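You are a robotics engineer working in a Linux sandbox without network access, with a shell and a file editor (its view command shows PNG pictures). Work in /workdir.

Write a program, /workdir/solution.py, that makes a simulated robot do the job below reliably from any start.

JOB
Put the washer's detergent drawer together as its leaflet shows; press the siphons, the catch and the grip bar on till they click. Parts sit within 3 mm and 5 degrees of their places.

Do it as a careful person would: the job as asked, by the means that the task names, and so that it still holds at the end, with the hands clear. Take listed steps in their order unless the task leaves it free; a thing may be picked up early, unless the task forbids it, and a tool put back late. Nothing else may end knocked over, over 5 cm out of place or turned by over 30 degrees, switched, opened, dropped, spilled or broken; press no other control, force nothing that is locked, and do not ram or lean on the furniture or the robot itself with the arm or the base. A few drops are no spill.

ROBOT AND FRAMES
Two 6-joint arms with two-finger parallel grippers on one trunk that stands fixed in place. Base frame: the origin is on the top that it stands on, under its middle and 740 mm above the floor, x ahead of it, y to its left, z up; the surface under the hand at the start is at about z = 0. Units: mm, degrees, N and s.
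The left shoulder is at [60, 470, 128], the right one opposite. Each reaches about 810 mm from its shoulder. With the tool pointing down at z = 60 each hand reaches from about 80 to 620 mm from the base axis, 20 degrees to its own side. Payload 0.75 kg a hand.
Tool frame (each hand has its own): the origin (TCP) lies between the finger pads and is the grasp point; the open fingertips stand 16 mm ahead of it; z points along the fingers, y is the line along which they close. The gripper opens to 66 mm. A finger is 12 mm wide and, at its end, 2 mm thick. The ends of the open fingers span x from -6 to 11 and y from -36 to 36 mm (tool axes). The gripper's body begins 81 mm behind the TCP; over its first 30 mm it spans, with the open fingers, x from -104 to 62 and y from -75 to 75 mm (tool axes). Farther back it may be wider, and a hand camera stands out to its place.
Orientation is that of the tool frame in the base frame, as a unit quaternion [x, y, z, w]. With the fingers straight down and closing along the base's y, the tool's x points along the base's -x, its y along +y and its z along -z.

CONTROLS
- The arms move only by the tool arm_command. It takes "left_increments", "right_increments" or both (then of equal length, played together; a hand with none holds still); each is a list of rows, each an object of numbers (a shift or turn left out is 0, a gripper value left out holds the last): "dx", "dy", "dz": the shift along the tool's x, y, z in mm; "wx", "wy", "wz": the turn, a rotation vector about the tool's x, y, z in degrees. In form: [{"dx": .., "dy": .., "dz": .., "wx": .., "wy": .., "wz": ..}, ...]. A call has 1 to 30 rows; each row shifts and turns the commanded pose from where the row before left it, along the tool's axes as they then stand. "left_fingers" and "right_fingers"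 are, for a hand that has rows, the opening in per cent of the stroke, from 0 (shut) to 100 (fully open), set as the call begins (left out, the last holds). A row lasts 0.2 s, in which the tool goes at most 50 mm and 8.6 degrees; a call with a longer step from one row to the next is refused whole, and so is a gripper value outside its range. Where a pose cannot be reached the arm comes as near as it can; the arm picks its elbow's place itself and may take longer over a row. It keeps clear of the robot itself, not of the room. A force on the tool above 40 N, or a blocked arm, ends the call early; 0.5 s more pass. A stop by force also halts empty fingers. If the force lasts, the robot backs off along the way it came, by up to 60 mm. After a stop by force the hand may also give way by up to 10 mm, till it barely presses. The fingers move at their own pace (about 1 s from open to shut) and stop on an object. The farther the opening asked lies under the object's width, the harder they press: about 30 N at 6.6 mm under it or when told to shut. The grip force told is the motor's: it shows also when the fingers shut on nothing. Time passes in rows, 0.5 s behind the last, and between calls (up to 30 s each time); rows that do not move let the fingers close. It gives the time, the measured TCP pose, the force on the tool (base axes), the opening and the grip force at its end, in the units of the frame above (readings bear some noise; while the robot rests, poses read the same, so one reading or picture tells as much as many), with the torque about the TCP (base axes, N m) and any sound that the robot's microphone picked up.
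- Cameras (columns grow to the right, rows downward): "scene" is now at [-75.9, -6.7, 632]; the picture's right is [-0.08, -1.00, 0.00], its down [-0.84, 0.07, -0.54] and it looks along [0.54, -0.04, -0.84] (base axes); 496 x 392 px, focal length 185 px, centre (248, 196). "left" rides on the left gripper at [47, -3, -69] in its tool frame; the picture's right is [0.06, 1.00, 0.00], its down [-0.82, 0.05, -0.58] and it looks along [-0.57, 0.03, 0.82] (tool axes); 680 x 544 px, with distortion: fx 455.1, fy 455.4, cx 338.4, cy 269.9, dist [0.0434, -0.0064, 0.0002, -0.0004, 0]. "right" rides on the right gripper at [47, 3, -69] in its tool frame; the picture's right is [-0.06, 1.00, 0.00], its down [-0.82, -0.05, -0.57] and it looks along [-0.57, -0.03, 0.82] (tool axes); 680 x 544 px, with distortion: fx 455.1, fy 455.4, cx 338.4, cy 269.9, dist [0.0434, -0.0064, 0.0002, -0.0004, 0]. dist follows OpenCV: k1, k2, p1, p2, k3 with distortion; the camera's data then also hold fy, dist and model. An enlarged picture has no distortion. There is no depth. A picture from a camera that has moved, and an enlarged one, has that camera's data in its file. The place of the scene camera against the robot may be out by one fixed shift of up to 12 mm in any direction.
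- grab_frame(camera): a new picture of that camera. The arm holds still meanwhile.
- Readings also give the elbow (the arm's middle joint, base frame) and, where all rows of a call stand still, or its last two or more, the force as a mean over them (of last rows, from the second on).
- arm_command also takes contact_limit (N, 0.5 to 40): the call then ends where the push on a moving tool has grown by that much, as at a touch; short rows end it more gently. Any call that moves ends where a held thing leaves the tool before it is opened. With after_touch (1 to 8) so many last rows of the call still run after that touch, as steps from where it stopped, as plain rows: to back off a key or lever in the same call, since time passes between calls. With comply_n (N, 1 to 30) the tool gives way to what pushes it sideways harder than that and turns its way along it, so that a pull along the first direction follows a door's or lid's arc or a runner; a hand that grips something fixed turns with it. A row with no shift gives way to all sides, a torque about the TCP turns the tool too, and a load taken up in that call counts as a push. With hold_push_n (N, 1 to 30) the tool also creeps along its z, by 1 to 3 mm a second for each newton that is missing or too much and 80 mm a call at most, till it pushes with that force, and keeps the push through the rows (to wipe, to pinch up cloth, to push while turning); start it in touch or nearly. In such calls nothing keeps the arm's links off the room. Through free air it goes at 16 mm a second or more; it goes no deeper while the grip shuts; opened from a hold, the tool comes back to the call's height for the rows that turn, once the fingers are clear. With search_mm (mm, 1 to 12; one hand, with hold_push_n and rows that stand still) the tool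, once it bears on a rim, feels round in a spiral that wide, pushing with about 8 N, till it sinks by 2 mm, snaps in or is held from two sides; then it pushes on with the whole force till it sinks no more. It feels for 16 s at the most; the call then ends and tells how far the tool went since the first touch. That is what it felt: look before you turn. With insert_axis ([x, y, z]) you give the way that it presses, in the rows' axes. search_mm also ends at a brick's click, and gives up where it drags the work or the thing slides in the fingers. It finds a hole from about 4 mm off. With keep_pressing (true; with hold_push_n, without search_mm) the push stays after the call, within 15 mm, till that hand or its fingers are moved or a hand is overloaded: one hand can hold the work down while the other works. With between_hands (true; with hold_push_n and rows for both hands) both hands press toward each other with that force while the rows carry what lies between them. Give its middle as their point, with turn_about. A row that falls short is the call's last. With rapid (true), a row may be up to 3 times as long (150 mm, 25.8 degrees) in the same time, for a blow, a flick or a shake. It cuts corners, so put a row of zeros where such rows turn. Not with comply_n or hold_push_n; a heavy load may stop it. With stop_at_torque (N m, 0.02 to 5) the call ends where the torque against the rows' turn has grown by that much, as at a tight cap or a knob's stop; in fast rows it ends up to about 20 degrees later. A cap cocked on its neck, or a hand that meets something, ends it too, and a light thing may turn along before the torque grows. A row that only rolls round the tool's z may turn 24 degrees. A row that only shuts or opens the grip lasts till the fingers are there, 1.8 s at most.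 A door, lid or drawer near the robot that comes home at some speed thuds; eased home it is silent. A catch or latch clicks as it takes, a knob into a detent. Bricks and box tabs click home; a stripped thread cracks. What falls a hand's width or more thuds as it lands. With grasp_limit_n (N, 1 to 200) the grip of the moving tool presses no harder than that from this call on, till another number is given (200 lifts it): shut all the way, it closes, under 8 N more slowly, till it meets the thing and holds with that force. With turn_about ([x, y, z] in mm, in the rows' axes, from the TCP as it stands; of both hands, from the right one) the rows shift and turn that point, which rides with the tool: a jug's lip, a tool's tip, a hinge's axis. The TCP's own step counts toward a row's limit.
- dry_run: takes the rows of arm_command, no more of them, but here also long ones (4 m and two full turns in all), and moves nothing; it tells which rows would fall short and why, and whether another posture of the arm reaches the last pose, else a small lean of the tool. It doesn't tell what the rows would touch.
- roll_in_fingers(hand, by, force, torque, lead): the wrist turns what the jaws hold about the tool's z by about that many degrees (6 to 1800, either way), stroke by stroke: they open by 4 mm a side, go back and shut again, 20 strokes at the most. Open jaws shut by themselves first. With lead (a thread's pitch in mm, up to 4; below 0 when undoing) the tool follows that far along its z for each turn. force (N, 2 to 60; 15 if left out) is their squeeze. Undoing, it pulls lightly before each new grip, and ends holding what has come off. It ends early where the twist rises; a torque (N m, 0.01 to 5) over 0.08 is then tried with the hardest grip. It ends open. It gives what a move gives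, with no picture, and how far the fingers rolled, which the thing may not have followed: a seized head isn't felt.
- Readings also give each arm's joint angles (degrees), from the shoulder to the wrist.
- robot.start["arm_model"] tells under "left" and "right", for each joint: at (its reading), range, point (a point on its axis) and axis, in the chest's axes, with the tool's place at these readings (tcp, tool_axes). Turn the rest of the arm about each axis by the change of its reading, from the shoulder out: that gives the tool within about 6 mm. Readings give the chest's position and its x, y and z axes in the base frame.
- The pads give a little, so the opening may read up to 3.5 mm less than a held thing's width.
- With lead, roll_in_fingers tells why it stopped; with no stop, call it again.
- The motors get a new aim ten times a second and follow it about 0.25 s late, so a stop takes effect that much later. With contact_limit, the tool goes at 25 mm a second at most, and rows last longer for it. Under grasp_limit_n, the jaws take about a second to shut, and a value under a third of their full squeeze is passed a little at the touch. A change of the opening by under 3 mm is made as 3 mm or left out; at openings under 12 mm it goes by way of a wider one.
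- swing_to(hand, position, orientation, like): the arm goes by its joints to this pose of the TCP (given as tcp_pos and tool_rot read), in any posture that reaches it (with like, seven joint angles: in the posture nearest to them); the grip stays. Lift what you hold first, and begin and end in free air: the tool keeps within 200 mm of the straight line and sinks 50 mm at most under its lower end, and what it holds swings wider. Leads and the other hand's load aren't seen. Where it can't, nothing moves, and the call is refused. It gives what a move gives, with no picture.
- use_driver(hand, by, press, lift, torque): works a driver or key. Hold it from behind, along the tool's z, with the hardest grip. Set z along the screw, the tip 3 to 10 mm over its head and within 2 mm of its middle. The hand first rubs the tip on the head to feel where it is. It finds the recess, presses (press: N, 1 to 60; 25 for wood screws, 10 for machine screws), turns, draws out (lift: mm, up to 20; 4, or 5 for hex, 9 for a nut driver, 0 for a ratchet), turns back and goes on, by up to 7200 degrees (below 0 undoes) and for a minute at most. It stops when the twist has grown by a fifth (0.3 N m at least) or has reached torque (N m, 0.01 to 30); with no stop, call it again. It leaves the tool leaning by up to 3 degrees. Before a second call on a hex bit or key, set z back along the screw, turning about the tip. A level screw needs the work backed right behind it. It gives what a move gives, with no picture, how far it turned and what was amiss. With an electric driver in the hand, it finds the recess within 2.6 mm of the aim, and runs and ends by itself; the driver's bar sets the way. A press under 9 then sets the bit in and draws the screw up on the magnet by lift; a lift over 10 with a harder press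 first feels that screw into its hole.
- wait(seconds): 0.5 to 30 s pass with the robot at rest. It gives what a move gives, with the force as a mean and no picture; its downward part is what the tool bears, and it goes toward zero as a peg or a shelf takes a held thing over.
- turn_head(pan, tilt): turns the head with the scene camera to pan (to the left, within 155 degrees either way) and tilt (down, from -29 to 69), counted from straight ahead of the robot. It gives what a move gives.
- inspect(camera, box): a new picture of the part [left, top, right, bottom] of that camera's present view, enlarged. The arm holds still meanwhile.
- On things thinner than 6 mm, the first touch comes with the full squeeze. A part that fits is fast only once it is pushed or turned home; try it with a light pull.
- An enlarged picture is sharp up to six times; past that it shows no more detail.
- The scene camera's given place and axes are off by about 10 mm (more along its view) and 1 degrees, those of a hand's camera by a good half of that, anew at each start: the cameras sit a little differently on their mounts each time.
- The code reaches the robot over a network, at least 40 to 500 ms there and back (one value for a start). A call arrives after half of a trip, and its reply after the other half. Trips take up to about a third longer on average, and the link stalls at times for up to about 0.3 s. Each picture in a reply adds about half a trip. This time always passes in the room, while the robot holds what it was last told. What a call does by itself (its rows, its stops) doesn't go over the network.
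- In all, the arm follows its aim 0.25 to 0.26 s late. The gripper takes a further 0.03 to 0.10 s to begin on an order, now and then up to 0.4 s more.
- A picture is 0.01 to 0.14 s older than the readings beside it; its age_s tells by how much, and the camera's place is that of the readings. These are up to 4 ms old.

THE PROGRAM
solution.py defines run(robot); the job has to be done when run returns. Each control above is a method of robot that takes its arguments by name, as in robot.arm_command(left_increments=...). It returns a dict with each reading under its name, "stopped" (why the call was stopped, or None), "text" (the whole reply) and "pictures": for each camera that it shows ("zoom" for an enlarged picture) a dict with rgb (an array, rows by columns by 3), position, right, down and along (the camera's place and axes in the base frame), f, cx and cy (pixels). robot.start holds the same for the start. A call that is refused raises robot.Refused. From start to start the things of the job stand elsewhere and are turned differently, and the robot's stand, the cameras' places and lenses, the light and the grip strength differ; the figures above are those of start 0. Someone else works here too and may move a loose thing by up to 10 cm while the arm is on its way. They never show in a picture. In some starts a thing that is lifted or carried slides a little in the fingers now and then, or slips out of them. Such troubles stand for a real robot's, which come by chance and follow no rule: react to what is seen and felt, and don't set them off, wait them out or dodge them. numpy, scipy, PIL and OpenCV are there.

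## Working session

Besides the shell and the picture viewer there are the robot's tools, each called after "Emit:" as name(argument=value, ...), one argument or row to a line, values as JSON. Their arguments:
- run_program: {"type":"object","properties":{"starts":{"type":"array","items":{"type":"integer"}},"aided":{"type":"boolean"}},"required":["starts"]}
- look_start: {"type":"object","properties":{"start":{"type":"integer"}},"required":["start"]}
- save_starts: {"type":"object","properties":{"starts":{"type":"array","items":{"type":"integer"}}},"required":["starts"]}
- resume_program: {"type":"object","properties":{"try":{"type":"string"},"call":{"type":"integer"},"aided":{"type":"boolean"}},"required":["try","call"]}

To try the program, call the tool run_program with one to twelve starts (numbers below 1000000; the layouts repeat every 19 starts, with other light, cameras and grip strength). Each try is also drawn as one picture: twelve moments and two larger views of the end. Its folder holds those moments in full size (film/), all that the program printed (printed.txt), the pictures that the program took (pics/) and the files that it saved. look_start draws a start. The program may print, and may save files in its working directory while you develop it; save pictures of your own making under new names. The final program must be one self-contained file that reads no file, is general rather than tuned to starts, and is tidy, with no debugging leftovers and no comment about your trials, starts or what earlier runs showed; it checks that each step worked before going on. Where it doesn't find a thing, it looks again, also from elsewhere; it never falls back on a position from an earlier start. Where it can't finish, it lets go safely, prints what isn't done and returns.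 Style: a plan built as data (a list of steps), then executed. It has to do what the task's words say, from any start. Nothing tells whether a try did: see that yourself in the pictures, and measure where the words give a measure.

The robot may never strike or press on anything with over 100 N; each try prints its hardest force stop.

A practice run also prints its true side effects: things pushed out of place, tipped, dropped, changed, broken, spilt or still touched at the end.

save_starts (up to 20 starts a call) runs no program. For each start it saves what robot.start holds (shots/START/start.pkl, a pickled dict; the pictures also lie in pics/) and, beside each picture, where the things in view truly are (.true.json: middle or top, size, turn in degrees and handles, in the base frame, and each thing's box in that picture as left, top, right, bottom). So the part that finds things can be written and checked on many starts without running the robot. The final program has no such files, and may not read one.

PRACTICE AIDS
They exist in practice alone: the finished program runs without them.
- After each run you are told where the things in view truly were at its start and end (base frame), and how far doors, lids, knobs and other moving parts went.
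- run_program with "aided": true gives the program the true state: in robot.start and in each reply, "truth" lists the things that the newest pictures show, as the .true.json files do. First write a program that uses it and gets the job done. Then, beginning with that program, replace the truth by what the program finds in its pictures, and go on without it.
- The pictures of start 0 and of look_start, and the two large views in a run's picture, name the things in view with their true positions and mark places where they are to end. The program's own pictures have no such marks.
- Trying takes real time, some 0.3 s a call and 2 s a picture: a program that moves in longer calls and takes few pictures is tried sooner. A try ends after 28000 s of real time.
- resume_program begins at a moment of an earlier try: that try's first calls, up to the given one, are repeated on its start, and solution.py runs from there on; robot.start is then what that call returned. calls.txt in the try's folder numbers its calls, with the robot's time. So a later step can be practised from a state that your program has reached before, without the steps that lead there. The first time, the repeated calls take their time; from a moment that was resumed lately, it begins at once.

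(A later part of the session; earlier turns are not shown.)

```bash
cd /workdir && cat dev/g_bench.py
```

```text
# ---------------------------------------------------------------- the bench: what is where, and free ways

# Survey views of the left hand (the right one's are mirrored): target, distance, azimuth, elevation.
BODY_VIEWS = (((-20, 20, 40), 380, -45, 55), ((-20, 20, 40), 330, 0, 60), ((-20, 20, 40), 330, -90, 50),
              ((-20, 60, 40), 300, 30, 70))
AREA_VIEWS = (((50, 330, 10), 400, 55, 60), ((50, 330, 10), 440, 0, 65), ((50, 330, 10), 420, -60, 62),
              ((-170, 100, 10), 400, -70, 70))
SPARE_VIEWS = (((-150, 320, 10), 380, -30, 70), ((150, 400, 10), 380, 10, 60), ((-200, 0, 10), 380, -100, 70),
               ((0, 480, 10), 380, 30, 70), ((110, 100, 10), 330, -20, 60), ((0, 0, 30), 300, -60, 72))
CRUISE = 55.0
# Changes of the joints that take a hand up, or up and in toward its shoulder.
ESCAPES = np.array([(0, shoulder_, elbow, 0, wrist, 0) for shoulder_, elbow, wrist in (
    (-8, 0, 0), (-16, 0, 0), (-28, 0, 0), (-12, 10, 2), (-24, 16, 8))], float)


def gaze(target, distance, azimuth, elevation):
    """The pose of a hand's camera that looks at a target with the hand above it."""
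    along, right = rot_z(azimuth) @ rot_y(elevation) @ X, rot_z(azimuth) @ Y
    return frame(target - distance * along, np.stack([right, np.cross(along, right), along], 1))


def clearance(points, radii, things, room=40.0):
    """How far these spheres stay from the things, if that is less than `room`."""
    low, high = (points - radii[:, None]).min(0), (points + radii[:, None]).max(0)
    for thing in things:
        corners = apply(thing.pose, thing.shape.bounds.corners)
        if (corners.min(0) - high).max() < room and (low - corners.max(0)).max() < room:
            local = apply(inv(thing.pose), points)
            near = np.maximum(thing.shape.low - local, local - thing.shape.high).max(1) - radii < room
            if near.any():
                room = min(room, (thing.shape.distance(local[near]) - radii[near]).min())
    return room


def intersect(part, pose, other):
    """Whether a part in this pose would take up much the same space as another."""
    return np.mean(other.shape.bounds.distance(apply(inv(other.pose) @ pose, part.shape.skin(10))) < 0) > 0.25


def insight(view, thing, others):
    """What a picture tells about a thing's pose, as the inverse of a covariance."""
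    found = view.samples(thing, others, 12, 300)
    if len(found) < 4:
        return np.zeros((6, 6))
    _, normals, shown = view.normals(thing.pose, found)
    points = apply(thing.pose, found[:, 0])
    gradient = view.gradient(points, normals)[0] * shown[:, None]
    rows = np.c_[gradient, np.radians(np.cross(points - thing.middle, gradient))]
    return rows.T @ rows


def vagueness(part, information):
    """How unsure a part's pose stays with this information, in square millimetres."""
    weights = np.r_[1, 1, 1, [np.radians(part.shape.radius) ** 2] * 3]
    return np.diag(np.linalg.inv(information + np.eye(6))) @ weights


class NoWay(Setback):
    """An arm can't get where it should, and hasn't moved."""


class Bench:
    """The two arms and the things round them. The world frame is the board's."""

    def __init__(self, robot):
        self.robot = robot
        self.arms = left, right = [Arm(robot, hand) for hand in SIDES]
        left.mate, right.mate = right, left
        self.parts = make_parts()
        self.board = Thing("board", board_shape(), pose=np.eye(4))
        self.body = Part("drawer body", body_shape(), "white", frame([0, 0, MAT_TOP]), score=1.0)
        self.leaflet = Thing("leaflet", leaflet_shape(), "any", frame([160, 10, 0], rot_y(30)))
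        self.table = Thing("table", GROUND, pose=np.eye(4))
        self.fixtures = [Thing("camera pole", Shape(rods=[rod(45, (0, 700))]), "any")] + [
            Thing("arm mount", Shape(rods=[rod(120, (0, 16), x, y), rod(62, (16, 180), x, y)]), "any")
            for x, y, _ in map(shoulder, SIDES)]
        self.chance = np.random.default_rng(0)
        self.origin = self.errand = None

    @property
    def things(self):
        things = self.board, self.body, self.leaflet, *self.fixtures, *self.parts.values()
        return [thing for thing in things if thing.pose is not None]

    @property
    def fitted(self):
        return [part for part in self.parts.values() if part.on_body is not None]

    def find(self, name):
        return self.parts.get(name, self.body)

    def place_fitted(self):
        """Takes the fitted parts along with the drawer body."""
        for part in self.fitted:
            part.pose = self.body.pose @ part.on_body

    def nearest_arm(self, point):
        return min(self.arms, key=lambda arm: norm(apply(arm.stand, shoulder(arm.hand)) - point))

    # ---- free ways

    def spheres(self, arm, joints):
        points, radii = arm.cloud(joints, arm.gap)
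        if arm.load:
            skin = apply(arm.tool(joints) @ arm.grip, arm.load.shape.skin(10))
            return np.r_[skin, points], np.r_[[2] * len(skin), radii]
        return points, radii

    def room(self, arm, joints):
        """How far the arm and its load would stay from all things."""
        others = [thing for thing in self.things if thing is not arm.load] + [self.table]
        return clearance(*self.spheres(arm, joints), others)

    def apart(self, arm, joints, mate_joints=None):
        """How far the arm and its load would stay from the other arm."""
        clouds = self.spheres(arm, joints), self.spheres(arm.mate, arm.mate.joints if mate_joints is None else mate_joints)
        (own, own_radii), (other, other_radii) = ([np.r_[part[:-20:8], part[-20:]] for part in cloud] for cloud in clouds)
        return (cdist(own, other) - own_radii[:, None] - other_radii).min() - 20

    def route(self, arm, goal):
        """Waypoints to these joint angles that keep clear of things and of the other arm, and high enough
        to pass over a part that has been moved unseen; None if there are none."""
        def margin(joints):
            height = self.spheres(arm, joints)[0][:, 2].min()
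            return np.array([min(self.room(arm, joints), self.apart(arm, joints)), height - CRUISE])

        @cache
        def clear(start, end, wanted):
            start, end = np.array(start), np.array(end)
            length = norm(arm.tool(start)[:3, 3] - arm.tool(end)[:3, 3]) + 2.5 * norm(end - start)
            for share in sorted(np.linspace(0, 1, 2 + int(length / wanted)), key=lambda share: abs(share - 0.5)):
                joints = start + share * (end - start)
                least = np.minimum(*(room - 1 + wanted / 45 * norm(joints - place) for place, room in ends))
                if (margin(joints) < np.minimum(least, wanted)).any():
                    return False
            return True

        start = arm.joints
        ends = [(place, margin(place)) for place in (start, goal)]
        if ends[1][1][0] < 2:
            return None
        outs, ins = ([[]] + [[place + escape] for escape in ESCAPES] for place in (start, goal))
        ways = sorted((out + in_ for out in outs for in_ in ins),
                      key=lambda way: np.linalg.norm(np.diff([start, *way, goal], axis=0), axis=1).sum() + 4 * len(way))
        detours = [arm.home] + [(start + goal) / 2 + ESCAPES[1] + self.chance.normal(0, 18, 6) for _ in range(30)]
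        ways += [outs[self.chance.integers(1, len(outs))] + [detour] + ins[1] for detour in detours]
        for wanted, way in itertools.product((28, 12), ways):
            way = [np.clip(joints, JOINT_LOW, JOINT_HIGH) for joints in way]
            if all(clear(tuple(a), tuple(b), wanted) for a, b in zip([start] + way, way + [goal])):
                return way + [goal]
        return None

    def move(self, arm, goal):
        way = self.route(arm, goal)
        if way is None and goal is not arm.home and not arm.mate.load:
            self.park(arm.mate)
            way = self.route(arm, goal)
        if way is None:
            raise NoWay(f"no free way for the {arm.hand} arm")
        for joints in way:
            arm.travel(joints)

    def park(self, arm):
        if norm(arm.joints - arm.home) > 10:
            self.move(arm, arm.home)

    # ---- looking

    def view(self, arm, joints, picture=None):
        """The view of that arm's camera; without a picture it only tells what would be in sight."""
        camera = arm.tool(joints) @ arm.mount
        screens = [Screen(apply(inv(arm.mount), piece), 3) for piece in hand_pieces(arm.gap)[:4]]
        pieces = arm.hulls(joints)[-2:] + arm.mate.hulls(arm.mate.joints)
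        screens += [Screen(apply(inv(camera), piece), 2.5) for piece in pieces]
        return View(picture or arm.lens, camera, screens, arm.balance)

    def photograph(self, arm, points=None):
        """A picture of all that the camera sees, or enlarged on these points, and the joints it was taken at."""
        size = np.array(arm.lens["rgb"].shape[1::-1])
        low, high = np.zeros(2), size
        if points is not None:
            pixels = View(arm.lens, arm.tool() @ arm.mount, [], arm.balance).project(points)[0]
            half = size / 2 * np.clip((np.ptp(pixels, axis=0) / size).max() + 0.08, 0.3, 1)
            middle = np.clip((pixels.min(0) + pixels.max(0)) / 2, half, size - half)
            low, high = middle - half, middle + half
        picture = self.robot.inspect(camera=arm.hand, box=[int(side) for side in (*low, *high)])["pictures"]["zoom"]
        return picture, arm.joints_at(camera_pose(picture) @ inv(arm.told_mount))

    def fix(self, arm, picture, joints):
        """Places a picture by the board and the drawer body in it, and lets the arm learn from that."""
        view, landmarks = self.view(arm, joints, picture), [self.board, self.body]
        expected, covariance = view.pose, 2 * arm.camera_doubt(joints)
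        best, tries = (0.0, expected), [0] if len(arm.fixes) > 2 else [0, -14, 14, -28, 28]
        for distance in tries:
            view.pose = shifted(expected, expected[:3, 2] * distance)
            score = place_camera(view, landmarks, self.things, covariance).score(view)
            best = max(best, (score, view.pose), key=lambda entry: entry[0])
            if score > 0.82:
                break
        score, view.pose = best
        if score > (0.55 if len(arm.fixes) > 2 else 0.72):
            result = fit([(view, thing) for thing in landmarks], {view: (view.pose, doubt(20, 5))}, self.things, (4, 3))
            arm.learn(joints, view.pose, result.covariance[view])
        view.pose = best[1] if score > 0.55 else expected
        note("fix", view, landmarks, score=score, off=twist_between(expected, best[1]))
        return view

    def look(self, arm):
        return self.fix(arm, *self.photograph(arm))

    def take_post(self, arm, target, distance, azimuth, elevation):
        """Takes the camera to one of the survey's views; tells whether it could."""
        side = -SIDES[arm.hand]
        for flatter, closer in itertools.product((0, 8, 16), (0, 30, -30, 60)):
            camera = gaze(np.multiply(target, [1, side, 1]), distance - closer, side * azimuth, elevation - flatter)
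            joints = arm.solve(camera @ inv(arm.mount))
            if joints is not None and self.room(arm, joints) >= 30:
                self.move(arm, joints)
                return True
        return False

    def viewpoints(self, arm, target, distances, elevations, mate_ends=()):
        """The joint angles from which the arm's camera can look at a spot, keeping clear of the other arm
        at these angles of its joints."""
        found = []
        for distance, azimuth, elevation in itertools.product(distances, range(0, 360, 20), elevations):
            joints = arm.solve(gaze(target, distance, azimuth, elevation) @ inv(arm.mount))
            if joints is not None and self.room(arm, joints) > 25:
                if all(self.apart(arm, joints, place) > 15 for place in mate_ends):
                    found.append(joints)
        return found

    def insights(self, arm, posts, part):
        """What the camera would tell about the part's pose from each of these places."""
        views = [self.view(arm, joints) for joints in posts]
        for view in views:
            view.screens = view.screens if arm.mate.load else view.screens[:4]
        return [insight(view, part, self.things) for view in views]

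    def take_best(self, arm, posts, costs):
        """Goes to the cheapest of these places to which there is a free way."""
        costs = [cost * (1 + norm(joints - arm.joints) / 600) for joints, cost in zip(posts, costs)]
        for index in np.argsort(costs)[:8]:
            with suppress(NoWay):
                return self.move(arm, posts[index])
        raise NoWay(f"the {arm.hand} camera can't get a good view")

    # ---- finding things

    def set_stand(self, shift):
        """Takes it that the robot's base frame has its origin there."""
        stand = frame(shift * np.array([1, 1, 0]))
        for arm in self.arms:
            arm.stand = stand
        for fixture in self.fixtures:
            fixture.pose = stand

    def place_widely(self, view, landmarks, places, covariance):
        """Places a picture by the landmarks, from several guesses at the camera's shift. Returns the score."""
        best = 0.0, view.pose
        for place in places:
            view.pose = shifted(view.told, np.r_[place, 0])
            score = place_camera(view, landmarks, landmarks + self.fitted, covariance).score(view)
            best = max(best, (score, view.pose), key=lambda entry: entry[0])
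            if score > 0.8:
                break
        score, view.pose = best
        return score

    def get_bearings(self):
        """Takes the arms aside and finds the board: roughly with the scene camera, then with a hand's."""
        for arm in self.arms:
            arm.resume()
            arm.travel(np.where(np.arange(6) == 0, arm.joints, arm.home))
            arm.travel(arm.home)
        picture = self.robot.grab_frame(camera="scene")["pictures"]["scene"]
        view, landmarks = View(picture, camera_pose(picture), [], np.ones(3)), [self.board, self.body]
        self.place_widely(view, landmarks, itertools.product((-300, -370, -440), (-80, 0, 80)), doubt(35, 1.5))
        pixel, by_size = view.project(self.body.middle)[0], view.middle - view.told[:3, 3]
        view.pose = view.told
        self.set_stand((by_size + self.body.middle - view.ground(pixel, self.body.middle[2])) / 2)
        for arm, post in itertools.product(self.arms, BODY_VIEWS):
            if self.take_post(arm, *post):
                picture, joints = self.photograph(arm)
                view = self.view(arm, joints, picture)
                score = self.place_widely(view, landmarks, itertools.product((0, 55, -55), repeat=2), doubt(25, 4))
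                note("bearings", view, [self.board, self.body], score=score, stand=arm.stand[:2, 3], shift=view.middle - view.told[:3, 3])
                if score > 0.58:
                    return self.set_stand(arm.stand[:3, 3] + view.middle - view.told[:3, 3])
        raise Setback("the drawer body is nowhere to be seen")

    def find_body(self):
        """Finds the drawer body afresh with the camera of a free hand."""
        places = sorted(itertools.product((0, 45, -45, 90, -90), repeat=2), key=norm)[:21]
        for arm, post in itertools.product(self.arms, BODY_VIEWS):
            if not arm.load and self.take_post(arm, *post):
                picture, joints = self.photograph(arm)
                view = self.view(arm, joints, picture)
                self.body.score = self.place_widely(view, [self.body], places, doubt(22, 4))
                note("body", view, [self.body], score=self.body.score, shift=view.middle - view.told[:3, 3])
                if self.body.score > 0.55:
                    seen = view.told @ inv(view.pose) @ self.body.pose
                    self.body.pose = frame([*seen[:2, 3], MAT_TOP], rot_z(rotvec(seen)[2]))
                    return self.place_fitted()
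        raise Setback("the drawer body is nowhere to be seen")

    def calibrate(self, arm):
        """Measures the camera's mount, its colour cast and the arm's errors on views of the drawer body,
        and finds the leaflet in them."""
        shots = [self.photograph(arm) for post in BODY_VIEWS if self.take_post(arm, *post)]
        arm.mount, score = find_mount([picture for picture, _ in shots], arm.told_mount, arm.gap)
        note("mount", score=score, off=twist_between(np.eye(4), inv(arm.told_mount) @ arm.mount))
        if score < 0.6:
            arm.mount = arm.told_mount
            raise Setback(f"the {arm.hand} camera doesn't make out its fingers")
        views = []
        for picture, joints in shots:
            self.whiten(arm, self.view(arm, joints, picture))
            views.append(self.fix(arm, picture, joints))
            self.whiten(arm, views[-1])
        if len(arm.fixes) < 3:
            raise Setback(f"the {arm.hand} camera doesn't find the drawer body")
        starts = [shifted(self.leaflet.pose, y * Y) for y in range(-40, 41, 10)]
        best_fit(views, self.leaflet, self.things, starts, (self.leaflet.pose, doubt((0.05, 40, 0.05), 0.02)))
        note("leaflet", at=self.leaflet.pose[:3, 3])

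    def whiten(self, arm, view):
        """Sets the camera's white balance by the drawer body."""
        shown = view.silhouette(self.body.shape, self.body.pose) & (1 - view.robot_mask())
        pixels = view.smooth[shown > 0] / view.balance
        pixels = pixels[pixels[:, 2] > np.median(pixels[:, 2])]
        arm.balance = 175 / np.percentile(pixels, 40, axis=0)

    def scan(self, view, parts):
        """Looks for loose parts in a picture, and keeps for each the best find so far."""
        for part in parts:
            score, pose = search([view], part, self.things)
            rivals = [other for other in self.parts.values() if other is not part and other.pose is not None
                      and pose is not None and intersect(part, pose, other)]
            if score > max(part.score, 0.58, *(other.score for other in rivals)):
                part.pose, part.score, part.sightings = pose, score, [view]
                for other in rivals:
                    other.lose()
        note("scan", view, [p for p in parts if p.pose is not None])
        view.forget()

    def survey(self):
        self.get_bearings()
        for name, (x, y) in RACKS.items():
            self.parts[name].pose, self.parts[name].score = frame([x, y, BOARD_TOP], rot_z(90 if y else 0)), 0.7
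        loose = [part for part in self.parts.values() if part.name not in RACKS]
        for arm in self.arms:
            self.calibrate(arm)
            for post in AREA_VIEWS:
                if self.take_post(arm, *post):
                    self.scan(self.look(arm), loose)
            self.park(arm)

    def hunt(self, part):
        """Goes through the survey's views and further ones, those next to where the part was last made
        out first, till it is found."""
        posts = [(arm, post) for arm in self.arms for post in AREA_VIEWS + SPARE_VIEWS]
        posts.sort(key=lambda entry: norm(np.multiply(entry[1][0], [1, -SIDES[entry[0].hand], 1]) - part.last_seen))
        for arm, post in posts:
            if part.score < 0.66 and self.take_post(arm, *post):
                self.scan(self.look(arm), [part])
        if part.pose is None:
            raise Setback(f"the {part.name} is nowhere to be seen")

    def look_closely(self, part, views, spoilt):
        """A picture of a part that adds most to these views, and is taken from elsewhere than the spoilt ones."""
        arm, distance = self.nearest_arm(part.middle), max(190, 2.4 * part.shape.radius)
        posts = self.viewpoints(arm, part.middle, (distance, distance + 70), (42, 56, 70))
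        known, costs = sum(insight(view, part, self.things) for view in views), []
        for joints, more in zip(posts, self.insights(arm, posts, part)):
            sight = (arm.tool(joints) @ arm.mount)[:3, 3] - part.middle
            likeness = sum(ramp(angle_between(sight, eye - part.middle), 60, 15) for eye in spoilt)
            costs.append(vagueness(part, known + more) * (1 + 8 * likeness))
        self.take_best(arm, posts, costs)
        return self.look(arm)

    def locate(self, part):
        """Looks at a loose part from close by till two views agree on its pose."""
        views, spoilt, doubts = [], [], 0
        if part.pose is not None:
            part.last_seen = part.middle
        for _ in range(9):
            if part.pose is None:
                self.hunt(part)
            view = self.look_closely(part, views, spoilt)
            score, pose = search(views + [view], part, self.things, True)
            if score < 0.62 and views:
                alone = search([view], part, self.things, True)
                if alone[0] > 0.62:
                    views, (score, pose) = [], alone
            note("locate", view, [Part("", part.shape, part.colour, pose)] * (pose is not None), score=score, moved=pose is not None and twist_between(part.pose, pose, part.middle), at=part.middle)
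            if score > 0.58:
                views, doubts = views + [view], 0
                part.pose, part.score, part.sightings = pose, score, views
                if len(views) > 1 and score > 0.66 or len(views) > 2:
                    return
            else:
                spoilt, doubts = spoilt + [view.middle], doubts + 1
                if doubts > 2 or score < 0.3:
                    views, doubts = [], 0
                    part.lose()
        raise Setback(f"the {part.name} can't be made out")
```

```bash
cd /workdir && cat dev/h_grasp.py; cat /tmp/z.py; cat dev/sm.py
```

```text
# ---------------------------------------------------------------- choosing grasps

STANDOFF, LIFT, RISE, REGRASP_COST = 60.0, 45.0, 28.0, 5.0
SPOTS = [(x, side * y) for x in (-120, -60, 0, 60) for y in (215, 280, 345, 490) for side in SIGNS]
SPOTS += [(-240, y) for y in range(-200, 201, 100)]


@dataclass
class Access:
    """How an arm takes or leaves a part: the part's pose, the tool's pose in it, the fingers' opening,
    how cramped the hand is there, whether the pose is the part's seat, and how many more tries it is worth."""
    arm: Arm
    pose: np.ndarray
    grasp: np.ndarray
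    width: float
    opening: float = 0.0
    tightness: float = np.inf
    final: bool = False
    tries: int = 2

    @property
    def tool(self):
        return self.pose @ self.grasp


def backed(tool, distance):
    return tool @ frame([0, 0, -distance])


def hand_room(tool, gap, things):
    points, radii = hand_cloud(round(gap))
    return clearance(apply(tool, points), radii, things, 10.0)


def strain(arm, tools, rise):
    """How awkward each of these tool poses is for the arm; infinite if it can't come, stay and go."""
    joints, able = arm.reach(tools, 20)
    above, able_above = arm.reach(shifted(tools, rise * UP), 10)
    able &= able_above & arm.reach(backed(tools, STANDOFF), 10)[1]
    elbow = 0.5 * (joints[..., 2] + above[..., 2])
    cost = (2 * (1 + tools[..., 2, 2]) + 2.5 * ramp(elbow, 70, 35) + ramp(joints[..., 4], 35, 14)
            + ramp(abs(joints[..., 5]), 130, 170) + ramp(abs(joints[..., 3]), 60, 120))
    return np.where(able & (tools[..., 2, 2] < -0.45), cost, np.inf)


class Planner:
    """Finds a grasp that takes a part to its seat, or the first of a few with stops to regrasp between."""

    def __init__(self, bench, part, slack):
        """The fingertips may brush the ground as if it lay lower by `slack`."""
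        self.bench, self.part, self.slack = bench, part, slack
        self.others = [thing for thing in bench.things if thing not in (part, bench.board)]
        self.others += [Thing("", thing.shape, pose=frame(-slack * UP)) for thing in (bench.board, bench.table)]
        self.grasps, itself = [], [Thing("", part.shape, pose=np.eye(4))]
        for grasp, width, penalty in part.grasps:
            rooms = [hand_room(grasp @ frame(off), width + 1.5, itself) for off in ((0, 0, 0), (2, 0, 2), (-2, 0, 2))]
            if rooms[0] > -1:
                self.grasps.append((grasp, width, penalty + 1.2 * (min(rooms) < -1)))
        self.twins = np.array([frame(axes=rot_z(turn)) for turn in part.turns])
        self.poses, self.costs, self.checked = [], [], {}

    def add(self, pose, rise=LIFT):
        """Adds a pose of the part, with a hopeful cost for each arm, grasp and twin of the pose."""
        tools = pose @ self.twins @ np.array([grasp for grasp, _, _ in self.grasps])[:, None]
        corners = np.array([np.concatenate(hand_pieces(width + 9)) for _, width, _ in self.grasps])
        lowest = (tools[..., 2, :3] @ corners.transpose(0, 2, 1)).min(-1) + tools[..., 2, 3]
        penalty = np.array([[penalty] for _, _, penalty in self.grasps])
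        usable = lowest > apply(pose, self.part.shape.corners)[:, 2].min() - 2 - self.slack
        penalty = np.where(usable & ((penalty < REGRASP_ONLY) | (len(self.poses) != 1)), penalty, np.inf)
        penalty += [[0.8 * sum(np.allclose(grasp, other) for other in self.part.tried)] for grasp, _, _ in self.grasps]
        self.poses.append(pose)
        self.costs.append(np.concatenate([strain(arm, tools, rise) + penalty for arm in self.bench.arms]))

    def access(self, index, hold, twin):
        """The access with the widest opening that has room; its tightness is infinite if none has."""
        grasp, width, _ = self.grasps[hold % len(self.grasps)]
        arm = self.bench.arms[hold // len(self.grasps)]
        way = Access(arm, self.poses[index] @ self.twins[twin], grasp, width, final=index == 1)
        things, shut = self.others + [Thing("", self.part.shape, pose=way.pose)], hand_room(way.tool, width, self.others)
        for wider in (22, 14, 9) if shut > 0.9 else ():
            way.opening = min(max(width + wider, 13), STROKE)
            rooms = list(itertools.takewhile(lambda room: room > min(2, wider / 10), (
                hand_room(backed(way.tool, back), way.opening, things) for back in (0, 12, 30))))
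            if len(rooms) == 3:
                spare = min(hand_room(backed(way.tool, STANDOFF), STROKE, things),
                            hand_room(shifted(way.tool, 20 * UP), width, self.others))
                if spare > 3:
                    way.tightness = (22 - wider) / 10 + 1.5 * ramp(min(shut, *rooms), 4, 1) + 2 * ramp(spare, 10, 3)
                break
        return way

    def free(self, pose):
        """Whether the ground is level and clear all round the part in this pose."""
        points = apply(pose, self.part.shape.bounds.skin(10)) * [1, 1, 0]
        points = np.concatenate([points + 14 * side for side in (X, -X, Y, -Y)])
        ground = ground_height(points)
        return np.ptp(ground) == 0 and clearance(points + (ground[0] + 6.5) * UP, 0 * ground, self.others) > 4

    def stops(self):
        """Poses in which the part could be set down: near its way, and between the arms."""
        part, found = self.part, []
        near = sorted(SPOTS, key=lambda spot: sum(norm(spot - pose[:2, 3]) for pose in self.poses))
        for up in part.stands:
            for yaw in range(0, 180 if up[2] > 0.99 and len(part.turns) > 1 else 360, 30):
                for spots, count in ((near, 3), (sorted(SPOTS, key=lambda spot: abs(spot[1])), 1)):
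                    found += itertools.islice(filter(self.free, (resting(part.shape, up, yaw, s) for s in spots)), count)
        return found

    def cheapest(self):
        """The cheapest chain of (pose, hold, twin) from the first pose to the second, as far as is known."""
        costs = np.array([cost.min(1) for cost in self.costs])
        ahead = [costs[1]]
        for _ in range(2 * (len(costs) > 2)):
            ahead.append((costs + (costs + ahead[-1]).min(1, keepdims=True)).min(0) + REGRASP_COST)
        totals = [(costs[0] + later).min() for later in ahead]
        level, index, chain = int(np.argmin(totals)), 0, []
        for level in range(level, -1, -1):
            hold = int((costs[index] + ahead[level]).argmin())
            after = int((costs[:, hold] + (costs + ahead[level - 1]).min(1)).argmin()) if level else 1
            chain += [(place, hold, int(self.costs[place][hold].argmin())) for place in (index, after)]
            index = after
        return min(totals), chain

    def plan(self, seat, rise):
        """Returns the access to take the part by and the one to leave it by, or None."""
        self.add(self.part.pose)
        self.add(seat, rise)
        while True:
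            total, chain = self.cheapest()
            unchecked = [link for link in chain if link not in self.checked]
            if total > 2 * REGRASP_COST and len(self.poses) == 2 and (stops := self.stops()):
                for stop in stops:
                    self.add(stop)
            elif total == np.inf:
                return None
            elif unchecked:
                index, hold, twin = link = unchecked[0]
                self.checked[link] = self.access(*link)
                self.costs[index][hold, twin] += self.checked[link].tightness
            else:
                return self.checked[chain[0]], self.checked[chain[1]]


def choose_grasp(bench, part, seat, rise):
    for slack in (0, 2.5, 5):
        if ways := Planner(bench, part, slack).plan(seat, rise):
            return ways
    raise Setback(f"no grasp takes the {part.name} to its place")
import sys
exec(open('/workdir/dev/ck.py').read())
for run,c0,c1,h in [a.split(':') for a in sys.argv[1:]]:
    L=pickle.load(open(f'/workdir/runs/038_start{run}/log.pkl','rb')); k=h=='right'; print(run)
    for e,n in zip(L,L[1:]):
        if int(c0)<=e[0]<=int(c1) and h+'_increments' in e[2]:
            r=e[3]; aim,lag=n[4][k]; j=np.delete(r[h+'_joint angles'],2)
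            print(e[0],len(e[2][h+'_increments']),'z %.1f'%r[h+'_tcp_pos'][2],'aimz %.1f'%forward(h,aim)[2,3],'j',j[[1,2,4]],'aim-j',(aim-j)[[1,2,4]],'lag',lag[[1,2,4]],'F',r[h+'_wrist_force'][2])
# compact summary of runs: python3 dev/sm.py 034
import sys,glob,re
for d in sorted(glob.glob('/workdir/runs/%s*'%sys.argv[1])):
    try: L=open(d+'/dev.txt').read().split('\n')
    except Exception: continue
    print('==',d.split('/')[-1],L[-2][:14])
    cur=None;out=[]
    def flush():
        if cur: print('  %-16s'%cur,' '.join(out))
    cur='survey'
    for l in L:
        m=re.match(r'\[(\d+) (\d+)s\] (.*)',l)
        if not m:
            if l.strip(): out.append('\n     !'+l[:150])
            continue
        t=m.group(3)
        g=lambda k:re.search(k+r'=(\S+)',t).group(1)
        if t.startswith('STEP'): flush();cur=t[5:];out=['@'+m.group(1)]
        elif '_locate' in t: out.append('L'+g('score')[1:])
        elif '_scan' in t: out.append('s')
        elif '_fix' in t:
            if float(g('score'))<0.56: out.append('f'+g('score')[1:])
        elif t.startswith('plan'): out.append('P(%s%s,%s)'%(g('hand')[0],'' if g('final')=='True' else '*','/'.join('%.0f'%float(x) for x in re.search(r'leans=\((.*?)\)',t).group(1).split())))
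        elif '_pregrasp' in t: out.append('p'+g('score')[1:])
        elif t.startswith('gripped'): out.append('G%.1f'%(float(g('gap'))-float(g('width'))))
        elif t.startswith('  at'):
            v=[float(x) for x in re.search(r'miss=\[(.*?)\]',t).group(1).split()]
            h=(-v[2],-v[5]); out.append('%.0f'%h[0] if abs(h[0]-h[1])<2.5 else '%.0f~%.0f'%h)
            if float(g('force'))>15: out[-1]+='(%.0fN)'%float(g('force'))
        elif t.startswith('widetrack'): out.append('w')
        elif t.startswith('retry'): out.append('RETRY')
        elif t.startswith('SOUND'): out.append('<'+t[13:].strip()+'>')
        elif t.startswith('push'): out.append('+'+g('n'))
        elif '_check score' in t:
            v=[float(x) for x in re.search(r'off=\[(.*?)\]',t).group(1).split()]
            out.append('C%s[%.1f %.1f]'%(g('score')[1:],max(map(abs,v[:3])),max(map(abs,v[3:]))))
        elif t.startswith(('SETBACK','FAILED','STOPPED')) or '_body' in t or 'Traceback' in t: out.append('\n     !@%s %s\n      '%(m.group(1),t[:130]))
    flush()
```

```bash
cd /workdir && python3 dev/sm.py 038 | cut -c1-200 | head -170
```

```text
== 038_start81 [586 1286s] CH
  survey           s s s s s s s s
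  long divider     @43 L.70 L.82 P(l,20/20) p.91 G-1.3 58~55 51 45 46 44 42 43 42 43 RETRY 57 51 48 47 43 42 38 4~0 0 C.87[0.8 0.5]
  liquid flap      @123 L.77 L.73 P(l,10/10) p.86 G-0.9 63 51 48 45 41 4 0 C.86[1.3 0.3]
  short divider    @170 L.81 L.83 P(l,40/40) p.83 G-0.9 58 50 44 39 4 0 C.86[0.9 0.4]
  softener cup     @216 L.86 L.86 P(r,50/50) p.88 G-0.9 60 48 40 22 11 7 2 -0 C.79[1.1 0.2]
  bleach cup       @265 L.89 L.88 P(r,14/30) p.84 G-0.9 w 63 54 49 48 46 44 19 12 9 5 2 0 C.74[0.5 0.1]
  softener siphon  @325 L.78 L.80 P(r*,0/0) p.85 G-1.6 L.69 L.83 P(l,41/40) p.76 G-1.6 48 35 30 27 +9 <snap> +16 +22 C.74[0.2 0.6]
  bleach siphon    @399 L.81 L.80 P(r,42/40) p.80 G-1.6 48 35 28 23 +9 <snap> +16 +22 C.83[0.1 0.1]
  release catch    @445 L.81 L.81 P(r,49/40) p.76 G-1.2 26 14 10 3 +9 <snap> +16 +22 C.75[0.7 0.4]
  front panel      @492 L.84 L.79 P(l,10/10) p.80 G-0.9 67 57 52 50 49 47 6 0 C.91[0.6 0.1]
  grip bar         @540 L.72 L.82 P(l,1/0) p.86 G-1.0 26 13 8 4 <snap> +9 +16 C.83[0.1 1.2]
== 038_start82 [559 1274s] CH
  survey           s s s s s s s s
  long divider     @47 L.75 L.77 P(l,30/30) p.87 G-1.1 65 50 48 46~35 40 4 -1 C.84[0.5 0.7]
  liquid flap      @92 L.77 L.71 P(l,20/20) p.76 G-0.8 65 50 48 46 44 39 3 0 C.75[1.4 0.3]
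  short divider    @140 L.81 L.80 P(l,40/40) p.66 G-1.1 56 50 43 37 4 0 C.82[0.2 0.4]
  softener cup     @188 L.88 L.89 P(r,40/40) p.77 G-0.9 56~52 48 46 46 41 27 13 8 1 C.82[0.7 0.1]
  bleach cup       @245 L.87 L.88 P(r,30/30) p.81 G-0.9 63 52 44 20 14 9 2 0 C.72[1.0 0.2]
  softener siphon  @297 L.83 L.74 P(r,42/40) p.86 G-1.5 45 35 28 24 +9 +16 <snap> +22 C.83[0.1 0.3]
  bleach siphon    @341 L.71 L.81 P(r,40/50) p.87 G-1.6 46 34 30 26 +9 <snap> +16 +22 C.89[0.1 0.3]
  release catch    @392 L.85 L.81 P(r*,1/0) p.65 G0.0 L.83 L.78 P(r,49/40) p.61 G-1.2 28 16 10 8 +9 <snap> +16 +22 C.76[0.6 0.4]
  front panel      @465 L.72 L.74 P(l,0/0) p.75 G-1.0 w 64 55 50 48 44 5 0 C.91[0.4 0.2]
  grip bar         @512 L.87 L.85 P(l,10/10) p.76 G-0.9 22 14 11 8 4 +9 <snap> +16 +22 C.80[0.2 1.1]
== 038_start83 [589 1273s] CH
  survey           s s s s s s s s
  long divider     @43 L.73 L.83 P(l,20/20) p.83 G-1.0 61 52 46 42 38 4~-2 C.85[0.5 0.4]
  liquid flap      @87 L.76 L.71 P(l,0/0) p.80 G-0.7 57 57 48 44 37 7 1(15N) C.78[1.0 0.4]
  short divider    @133 L.79 L.83 P(l,40/40) p.80 G-1.0 63 52 46 46 47 47 48 RETRY 59 50 46 47 47 46 43 40 3 0 C.85[0.6 0.4]
  softener cup     @208 L.85 L.87 P(r,30/30) p.82 G-1.0 59 53 49 43 31 15 6 2 0 C.80[1.1 0.1]
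  bleach cup       @262 L.85 L.89 P(r,20/20) p.88 G-1.0 63 48 49 w 45 46 24 12 7 2 1 C.77[0.5 0.1]
  softener siphon  @317 L.81 L.84 P(r*,30/0) p.90 G-1.5 L.85 L.84 P(r,41/40) p.73 G-1.5 48 34 25 +9 +16 <snap> +22 C.72[0.1 0.2]
  bleach siphon    @383 L.68 L.75 P(r,42/40) p.86 G-1.5 43 35 30 26 +9 +16 <snap> +22 C.83[0.1 0.2]
  release catch    @429 L.84 L.81 P(r*,9/10) p.81 G-1.0 L.86 L.79 P(r,49/40) p.76 G-1.0 24 16 10 7 +9 <snap> +16 +22 C.83[0.6 0.2]
  front panel      @500 L.80 L.77 P(l,0/0) p.88 G-0.7 63 52 46~49 46 4 0 C.91[0.5 0.1]
  grip bar         @546 L.89 L.88 P(l,10/10) p.84 G-0.9 22 11 7 2 +9 +16 <snap> +22 C.85[0.2 0.9]
== 038_start84 [581 1297s] CH
  survey           s s s s s s s s
  long divider     @49 L.71 L.84 P(l,20/20) p.89 G-1.1 61 52 45 41 3 0 C.87[0.7 0.4]
  liquid flap      @91 L.78 L.69 P(l,0/0) p.83 G-0.8 66 52 48 48 48 49 49 RETRY 61 52 50 49 47 45 43 40 2 0 C.86[0.5 0.1]
  short divider    @168 L.79 L.81 P(l,40/40) p.86 G-0.9 63 52 46 42 37 3 -0 C.88[0.5 0.3]
  softener cup     @214 L.83 L.88 P(r,30/30) p.81 G-0.9 61 47 43 30 21 11 8 2 0 C.78[1.0 0.1]
  bleach cup       @267 L.87 L.90 P(r,20/20) p.81 G-0.9 63 48 44 32 18 12 10 6 2 -0 C.72[0.5 0.1]
  softener siphon  @321 L.60 L.82 P(r,40/40) p.83 G-1.5 44 34 28 23 +9 <snap> +16 +22 C.86[0.1 0.1]
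  bleach siphon    @368 L.74 L.71 P(r*,10/20) p.88 G-1.5 L.74 L.75 P(r,40/40) p.84 G-1.5 45 33 29 25 +9 +16 <snap> +22 C.83[0.0 0.3]
  release catch    @441 L.80 L.73 P(r,60/30) p.84 G-1.1 26 15 10 6 +9 <snap> +16 +22 C.77[0.7 0.9]
  front panel      @487 L.69 L.70 P(l,10/10) p.67 G-0.8 w 70 57 53 50 48 44 1 C.85[1.1 0.4]
  grip bar         @537 L.89 L.83 P(l,11/10) p.89 G-0.9 25 10 4 +9 <snap> +16 +22 C.84[0.3 0.3]
== 038_start85 [531 1186s] CH
  survey           s s s s s s s s
  long divider     @43 L.71 L.86 P(r,30/30) p.89 G-1.1 62 51 45 40 4 -0 C.84[0.5 0.6]
  liquid flap      @86 L.75 L.72 P(l,10/10) p.80 G-0.8 62 53 46 43 39 2~6 -1 C.75[1.3 0.3]
  short divider    @133 L.83 L.84 P(l,40/40) p.83 G-1.1 65 49 40 6 -0 C.86[0.8 0.6]
  softener cup     @173 L.84 L.88 P(r,50/50) p.91 G-0.8 56 52 44 19 8 5 1 C.74[1.0 0.1]
  bleach cup       @222 L.82 L.88 P(r,30/30) p.83 G-0.8 63 51 47 43 28 14 8 2 -0 C.71[1.1 0.1]
  softener siphon  @274 L.75 L.78 P(r,42/40) p.67 G-1.4 45 35 34 30 30 26 +9 <snap> +16 +22 C.69[0.1 0.2]
  bleach siphon    @326 L.81 L.80 P(r,30/50) p.83 G-1.4 48 36 29 24 +9 <snap> +16 +22 C.85[0.1 0.2]
  release catch    @371 L.82 L.79 P(r,40/40) p.81 G-1.2 26 15 10 5 +9 <snap> +16 +22 C.80[0.5 0.3]
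  front panel      @416 L.85 L.81 P(l,10/10) p.81 G-0.8 67 55 51 46 1 0 C.87[0.6 0.1]
  grip bar         @462 L.84 L.81 P(l,10/10) p.88 G-16.0 
     !@482 SETBACK why=the fingers didn't close on the grip bar as they should
       L.00 s L.87 L.85 P(l,10/10) p.90 G-0.9 24 13 6 1 +9 <snap> +16 +22 C.81[0.2 0.6]
== 038_start86 [595 1412s] CH
  survey           s s s s s s s s
  long divider     @43 L.69 L.74 P(l,30/30) p.83 G-1.0 63 50 46 43 39 1 C.88[0.7 0.4]
  liquid flap      @85 L.78 L.75 P(l,10/10) p.79 G-1.0 64 52 45 42 40 2 -0 C.81[0.5 0.2]
  short divider    @130 L.76 L.79 P(l,40/40) p.85 G-1.0 60 51 43 39 5 1 C.89[1.3 0.1]
  softener cup     @176 L.82 L.86 P(r,45/50) p.88 G-1.0 64 53 45 42 19 12 9 2 0 C.79[0.8 0.2]
  bleach cup       @233 L.88 L.86 P(r,30/30) p.82 G-1.0 63 49 48 46 48 47 49 47 RETRY 57 54 46 44 17 12 9 2 0 C.71[0.7 0.1]
  softener siphon  @311 L.78 L.78 P(r,33/50) p.70 G-1.4 44 34 27 24 +9 +16 <snap> +22 C.74[0.1 0.1]
  bleach siphon    @360 L.53 L.76 L.80 P(r,59/40) p.68 G-1.4 43 34 27 +9 <snap> +16 +22 C.76[0.1 0.1]
  release catch    @411 L.81 L.80 P(l*,39/50) p.69 G-1.1 L.84 L.84 P(r,10/10) p.88 G-1.1 32 18 11 8 +9 <snap> +16 +22 C.74[0.5 0.6]
  front panel      @483 L.77 L.76 P(l,10/10) p.78 G-0.7 66 55 53 53 53 52 52 RETRY 66 58 55 51 47 1 0 C.87[0.7 0.1]
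  grip bar         @552 L.85 L.84 P(l,10/10) p.89 G-0.7 24 12 6 1 +9 <snap> +16 +22 C.84[0.2 1.1]
== 038_start87 [520 1183s] CH
  survey           s s s s s s s s
  long divider     @45 L.71 L.77 P(r,30/30) p.78 G-1.2 63 52 45 42 38 2 -0 C.86[0.7 0.4]
  liquid flap      @88 L.78 L.71 P(l,10/10) p.76 G-0.9 67 51 45 41 14 0 C.83[0.5 0.2]
  short divider    @132 L.82 L.82 P(l,40/40) p.88 G-0.9 62 49 38 8 -0 C.90[0.6 0.1]
  softener cup     @174 L.82 L.85 P(r,40/40) p.75 G-0.9 64 52 48 47 42 20 16 9 4 3 0 C.83[0.7 0.2]
  bleach cup       @235 L.87 L.91 P(r,30/30) p.85 G-0.9 64 53 49 46 43 16 9 9 0 C.80[0.8 0.2]
  softener siphon  @288 L.81 L.84 P(r,40/40) p.87 G-1.4 48 35 28 22 +9 +16 <snap> +22 C.87[0.1 0.2]
  bleach siphon    @335 L.86 L.83 P(r,40/50) p.89 G-1.4 46 34 28 25 +9 <snap> +16 +22 C.89[0.1 0.3]
  release catch    @380 L.85 L.83 P(r,49/40) p.68 G-1.3 20 14 9 +9 <snap> +16 +22 C.72[0.8 0.5]
  front panel      @426 L.82 L.89 P(l,10/10) p.85 G-1.0 66 56 54 52 49 47 1 0 C.90[0.4 0.2]
  grip bar         @475 L.84 L.82 P(l,12/10) p.87 G-0.9 26 12 6 3 +9 <snap> +16 +22 C.87[0.1 0.8]
== 038_start88 [559 1276s] CH
  survey           s s s s s s s s
  long divider     @43 L.76 L.78 P(l,30/30) p.85 G-1.2 63 51 45 41 39 1 -0 C.85[0.4 0.5]
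  liquid flap      @88 L.77 L.67 P(l,20/20) p.87 G-0.8 66 52 45 41 3 -0 C.79[1.0 0.3]
  short divider    @133 L.82 L.80 P(l,40/40) p.85 G-1.0 62 49 46 46 44 44 47 43 42 41 2 0 C.88[0.8 0.3]
  softener cup     @199 L.87 L.88 P(r,34/50) f.00 p.89 G-0.8 w 65 51 49 43 22 10 7 -0 C.87[0.7 0.2]
  bleach cup       @249 L.80 L.82 P(r,30/30) p.74 G-0.8 62 52 47 47 47 46 46 RETRY 60 53 45 41 20 10 10 5 3 0 C.74[0.9 0.2]
  softener siphon  @329 L.80 L.81 P(r,41/40) p.83 G-1.5 43 31 22 +9 +16 <snap> +22 C.85[0.1 0.6]
  bleach siphon    @373 L.75 L.80 P(r,42/30) p.82 G-1.5 44 35 31 28 23 +9 <snap> +16 +22 C.76[0.2 0.9]
  release catch    @422 L.83 L.81 P(r,36/40) p.82 G-1.2 23 15 w 10 w 6 +9 <snap> +16 +22 C.73[0.8 0.8]
  front panel      @468 L.75 L.88 P(l,10/10) p.84 G-0.8 66 57 52 49 45 2 0 C.86[0.3 0.1]
  grip bar         @516 L.75 L.80 P(l,11/10) p.88 G-0.8 25 12 7 3 +9 <snap> +16 +22 C.84[0.1 0.9]
== 038_start89 [554 1348s] CH
  survey           s s s s s s s s
  long divider     @43 L.77 L.82 P(r,30/30) p.84 G-1.1 60 52 46 43 40 1 0 C.85[0.6 0.5]
  liquid flap      @88 L.76 L.71 P(l,10/10) p.73 G-0.8 63 52 47 46 43 36 6 0 C.88[1.0 0.1]
  short divider    @137 L.83 L.86 P(l,40/40) p.74 G-1.1 62 48 42 39 21 -0 C.77[0.2 0.7]
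  softener cup     @183 L.76 L.80 P(r,30/30) p.86 G-1.1 50 42 12 7 1 C.83[0.3 0.2]
  bleach cup       @229 L.85 L.86 P(r,30/30) p.80 G-0.9 62 53 48 44 18 12 9 0 C.76[1.2 0.1]
  softener siphon  @277 L.81 L.79 P(r,38/40) p.76 G-1.5 42 33 27 +9 +16 <snap> +22 C.71[0.2 0.4]
  bleach siphon    @320 L.82 L.79 P(r,40/40) p.83 G-1.5 45 35 33 32 29 24 +9 <snap> +16 +22 C.85[0.1 0.2]
  release catch    @374 L.74 L.79 P(l*,11/10) p.84 G-1.1 L.63 L.72 P(r,50/40) p.66 G-1.2 24 16 10 7 +9 +16 <snap> +22 C.84[0.5 0.8]
  front panel      @448 L.84 L.82 P(l,10/10) p.76 G-0.8 67 55 54 51 48 47 1 C.91[0.4 0.1]
  grip bar         @494 L.88 L.76 P(l,7/10) p.76 
     !@510 STOPPED stopped in row 1 (left hand): the force on the tool passed its limit at 51 N (the readings are from after the stop); the c
       G21.5 
     !@516 SETBACK why=the fingers didn't close on the grip bar as they should
       L.81 L.76 P(l,9/10) p.72 G-0.9 24 12 5 +9 +16 <snap> +22 C.85[0.2 0.7]
== 038_start90 [561 1223s] CH
  survey           s s s s s s s s
  long divider     @43 L.70 L.81 P(r,30/30) p.80 G-1.2 63 51 45 42 38 3 -0 C.81[0.6 0.6]
  liquid flap      @86 L.77 L.77 P(l,10/10) p.90 G-0.9 67 50 43 40 2 -0 C.87[0.3 0.1]
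  short divider    @129 L.81 L.84 P(l,40/40) p.87 G-0.9 61 53 48 45 36 8 0 C.84[1.0 0.3]
  softener cup     @178 L.89 L.90 P(r,45/50) p.86 G-0.9 64 49 49 48 46 44 22 12 7 0 C.83[1.0 0.2]
  bleach cup       @234 L.86 L.89 P(r,30/30) p.83 G-0.9 63 48 48 49 49 50 RETRY 60 53 48 44 19 12 8 2 -0 C.71[1.2 0.1]
  softener siphon  @305 L.79 L.77 P(r,42/40) p.88 G-1.7 45 36 31 30 30 27 +9 +16 +22 <snap> +27 C.85[0.1 0.4]
  bleach siphon    @362 L.73 L.74 P(r,58/40) p.74 G-1.7 46 33 28 27 +9 +16 <snap> +22 C.71[0.1 0.2]
  release catch    @412 L.84 L.84 P(r,51/40) p.71 G-1.2 27 16 11 w 6 +9 <snap> +16 +22 C.77[0.7 0.6]
  front panel      @458 L.73 L.57 L.81 P(l,10/10) p.80 G-1.1 67 57 53 51 50 49 47 2 0 C.85[0.6 0.2]
  grip bar         @514 L.90 L.84 P(l,11/10) p.86 G-0.6 24 12 9 6 2 +9 <snap> +16 +22 C.86[0.3 0.8]
== 038_start91 [603 1484s] CH
  survey           s s s s s s s s
  long divider     @43 L.73 L.84 P(r,30/30) p.89 G-1.1 63 52 48 44 38 3 0 C.84[0.5 0.5]
  liquid flap      @88 L.78 L.69 P(l,10/10) p.78 G-1.0 63 51 47 42 39 2 0 C.88[0.7 0.4]
  short divider    @134 L.83 L.81 P(l,40/40) p.89 G-1.0 63 52 47 41 4 0 C.89[1.2 0.1]
  softener cup     @177 L.84 L.89 P(r,40/40) p.83 G-1.0 60 55 48 48 46 43 24 14 9 2 -0 C.81[0.7 0.2]
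  bleach cup       @239 L.86 L.86 P(r,30/30) p.74 G-1.0 65 51 w 44 18 11 8 1 -0 C.79[0.8 0.2]
  softener siphon  @292 L.83 L.80 P(r,41/40) p.85 G-1.5 47 35 28 22 +9 <snap> +16 +22 C.85[0.1 0.5]
  bleach siphon    @340 L.76 L.81 P(r*,30/0) p.87 G-1.5 L.85 L.83 P(r,40/40) p.85 G-1.5 46 34 28 24 +9 <snap> +16 +22 C.83[0.1 0.1]
  release catch    @413 L.84 L.79 P(r,40/50) p.84 G-1.2 28 16 11 9 +9 <snap> +16 +22 C.82[0.7 0.5]
  front panel      @459 L.82 L.81 P(l*,39/62) f.00 p.87 G-1.2 L.80 L.78 P(l,10/10) p.87 G-0.9 69 56 52 51 52 54 55 RETRY 64 56 51 48 45 2 1 C.86[0.7 0.1]
  grip bar         @560 L.90 L.88 P(l,10/10) p.88 G-0.9 26 11 6 3 +9 <snap> +16 +22 C.86[0.2 0.9]
== 038_start92 [553 1223s] CH
  survey           
     !@15 SETBACK why=the left camera doesn't find the drawer body
       s s s s s s s s
  long divider     @57 L.71 L.84 P(r,10/10) p.84 G-1.3 62 51 48 45 41 3 -0 C.74[1.1 0.3]
  liquid flap      @101 L.76 L.69 P(l,30/30) p.85 G-0.9 64 50 44 39 4 -0 C.73[1.4 0.4]
  short divider    @145 L.82 L.77 P(l,60/60) p.73 G-0.9 61 53 42 37 5 0 C.83[0.8 0.4]
  softener cup     @190 L.87 L.87 P(r,20/20) p.82 G-0.9 62 50 45 25 20 17 13 9 6 1 0 C.78[0.5 0.1]
  bleach cup       @249 L.83 L.85 P(r,10/10) p.83 G-0.9 54 49 43 20 w 13 10 5 3 w 0 C.78[1.1 0.3]
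  softener siphon  @300 L.79 L.81 P(r,41/40) p.84 G-1.4 46~43 33 31 28 26 +9 +16 <snap> +22 C.85[0.2 0.3]
  bleach siphon    @347 L.75 L.75 P(r,48/30) p.77 G-1.6 46 34 29 25 +9 <snap> +16 +22 C.83[0.0 0.3]
  release catch    @394 L.86 L.84 P(r,41/50) p.82 G-1.2 25 16 w 11 w 7 +9 <snap> +16 +22 C.73[0.6 1.0]
  front panel      @440 L.80 L.80 P(l,10/10) p.79 G-0.9 66 52 52 52 53 55 RETRY 66 58 54 50 47 2 0 C.85[0.7 0.1]
  grip bar         @506 L.84 L.81 P(l,11/10) p.82 G-1.0 24 11 6 3 +9 <snap> +16 +22 C.85[0.1 1.0]
```

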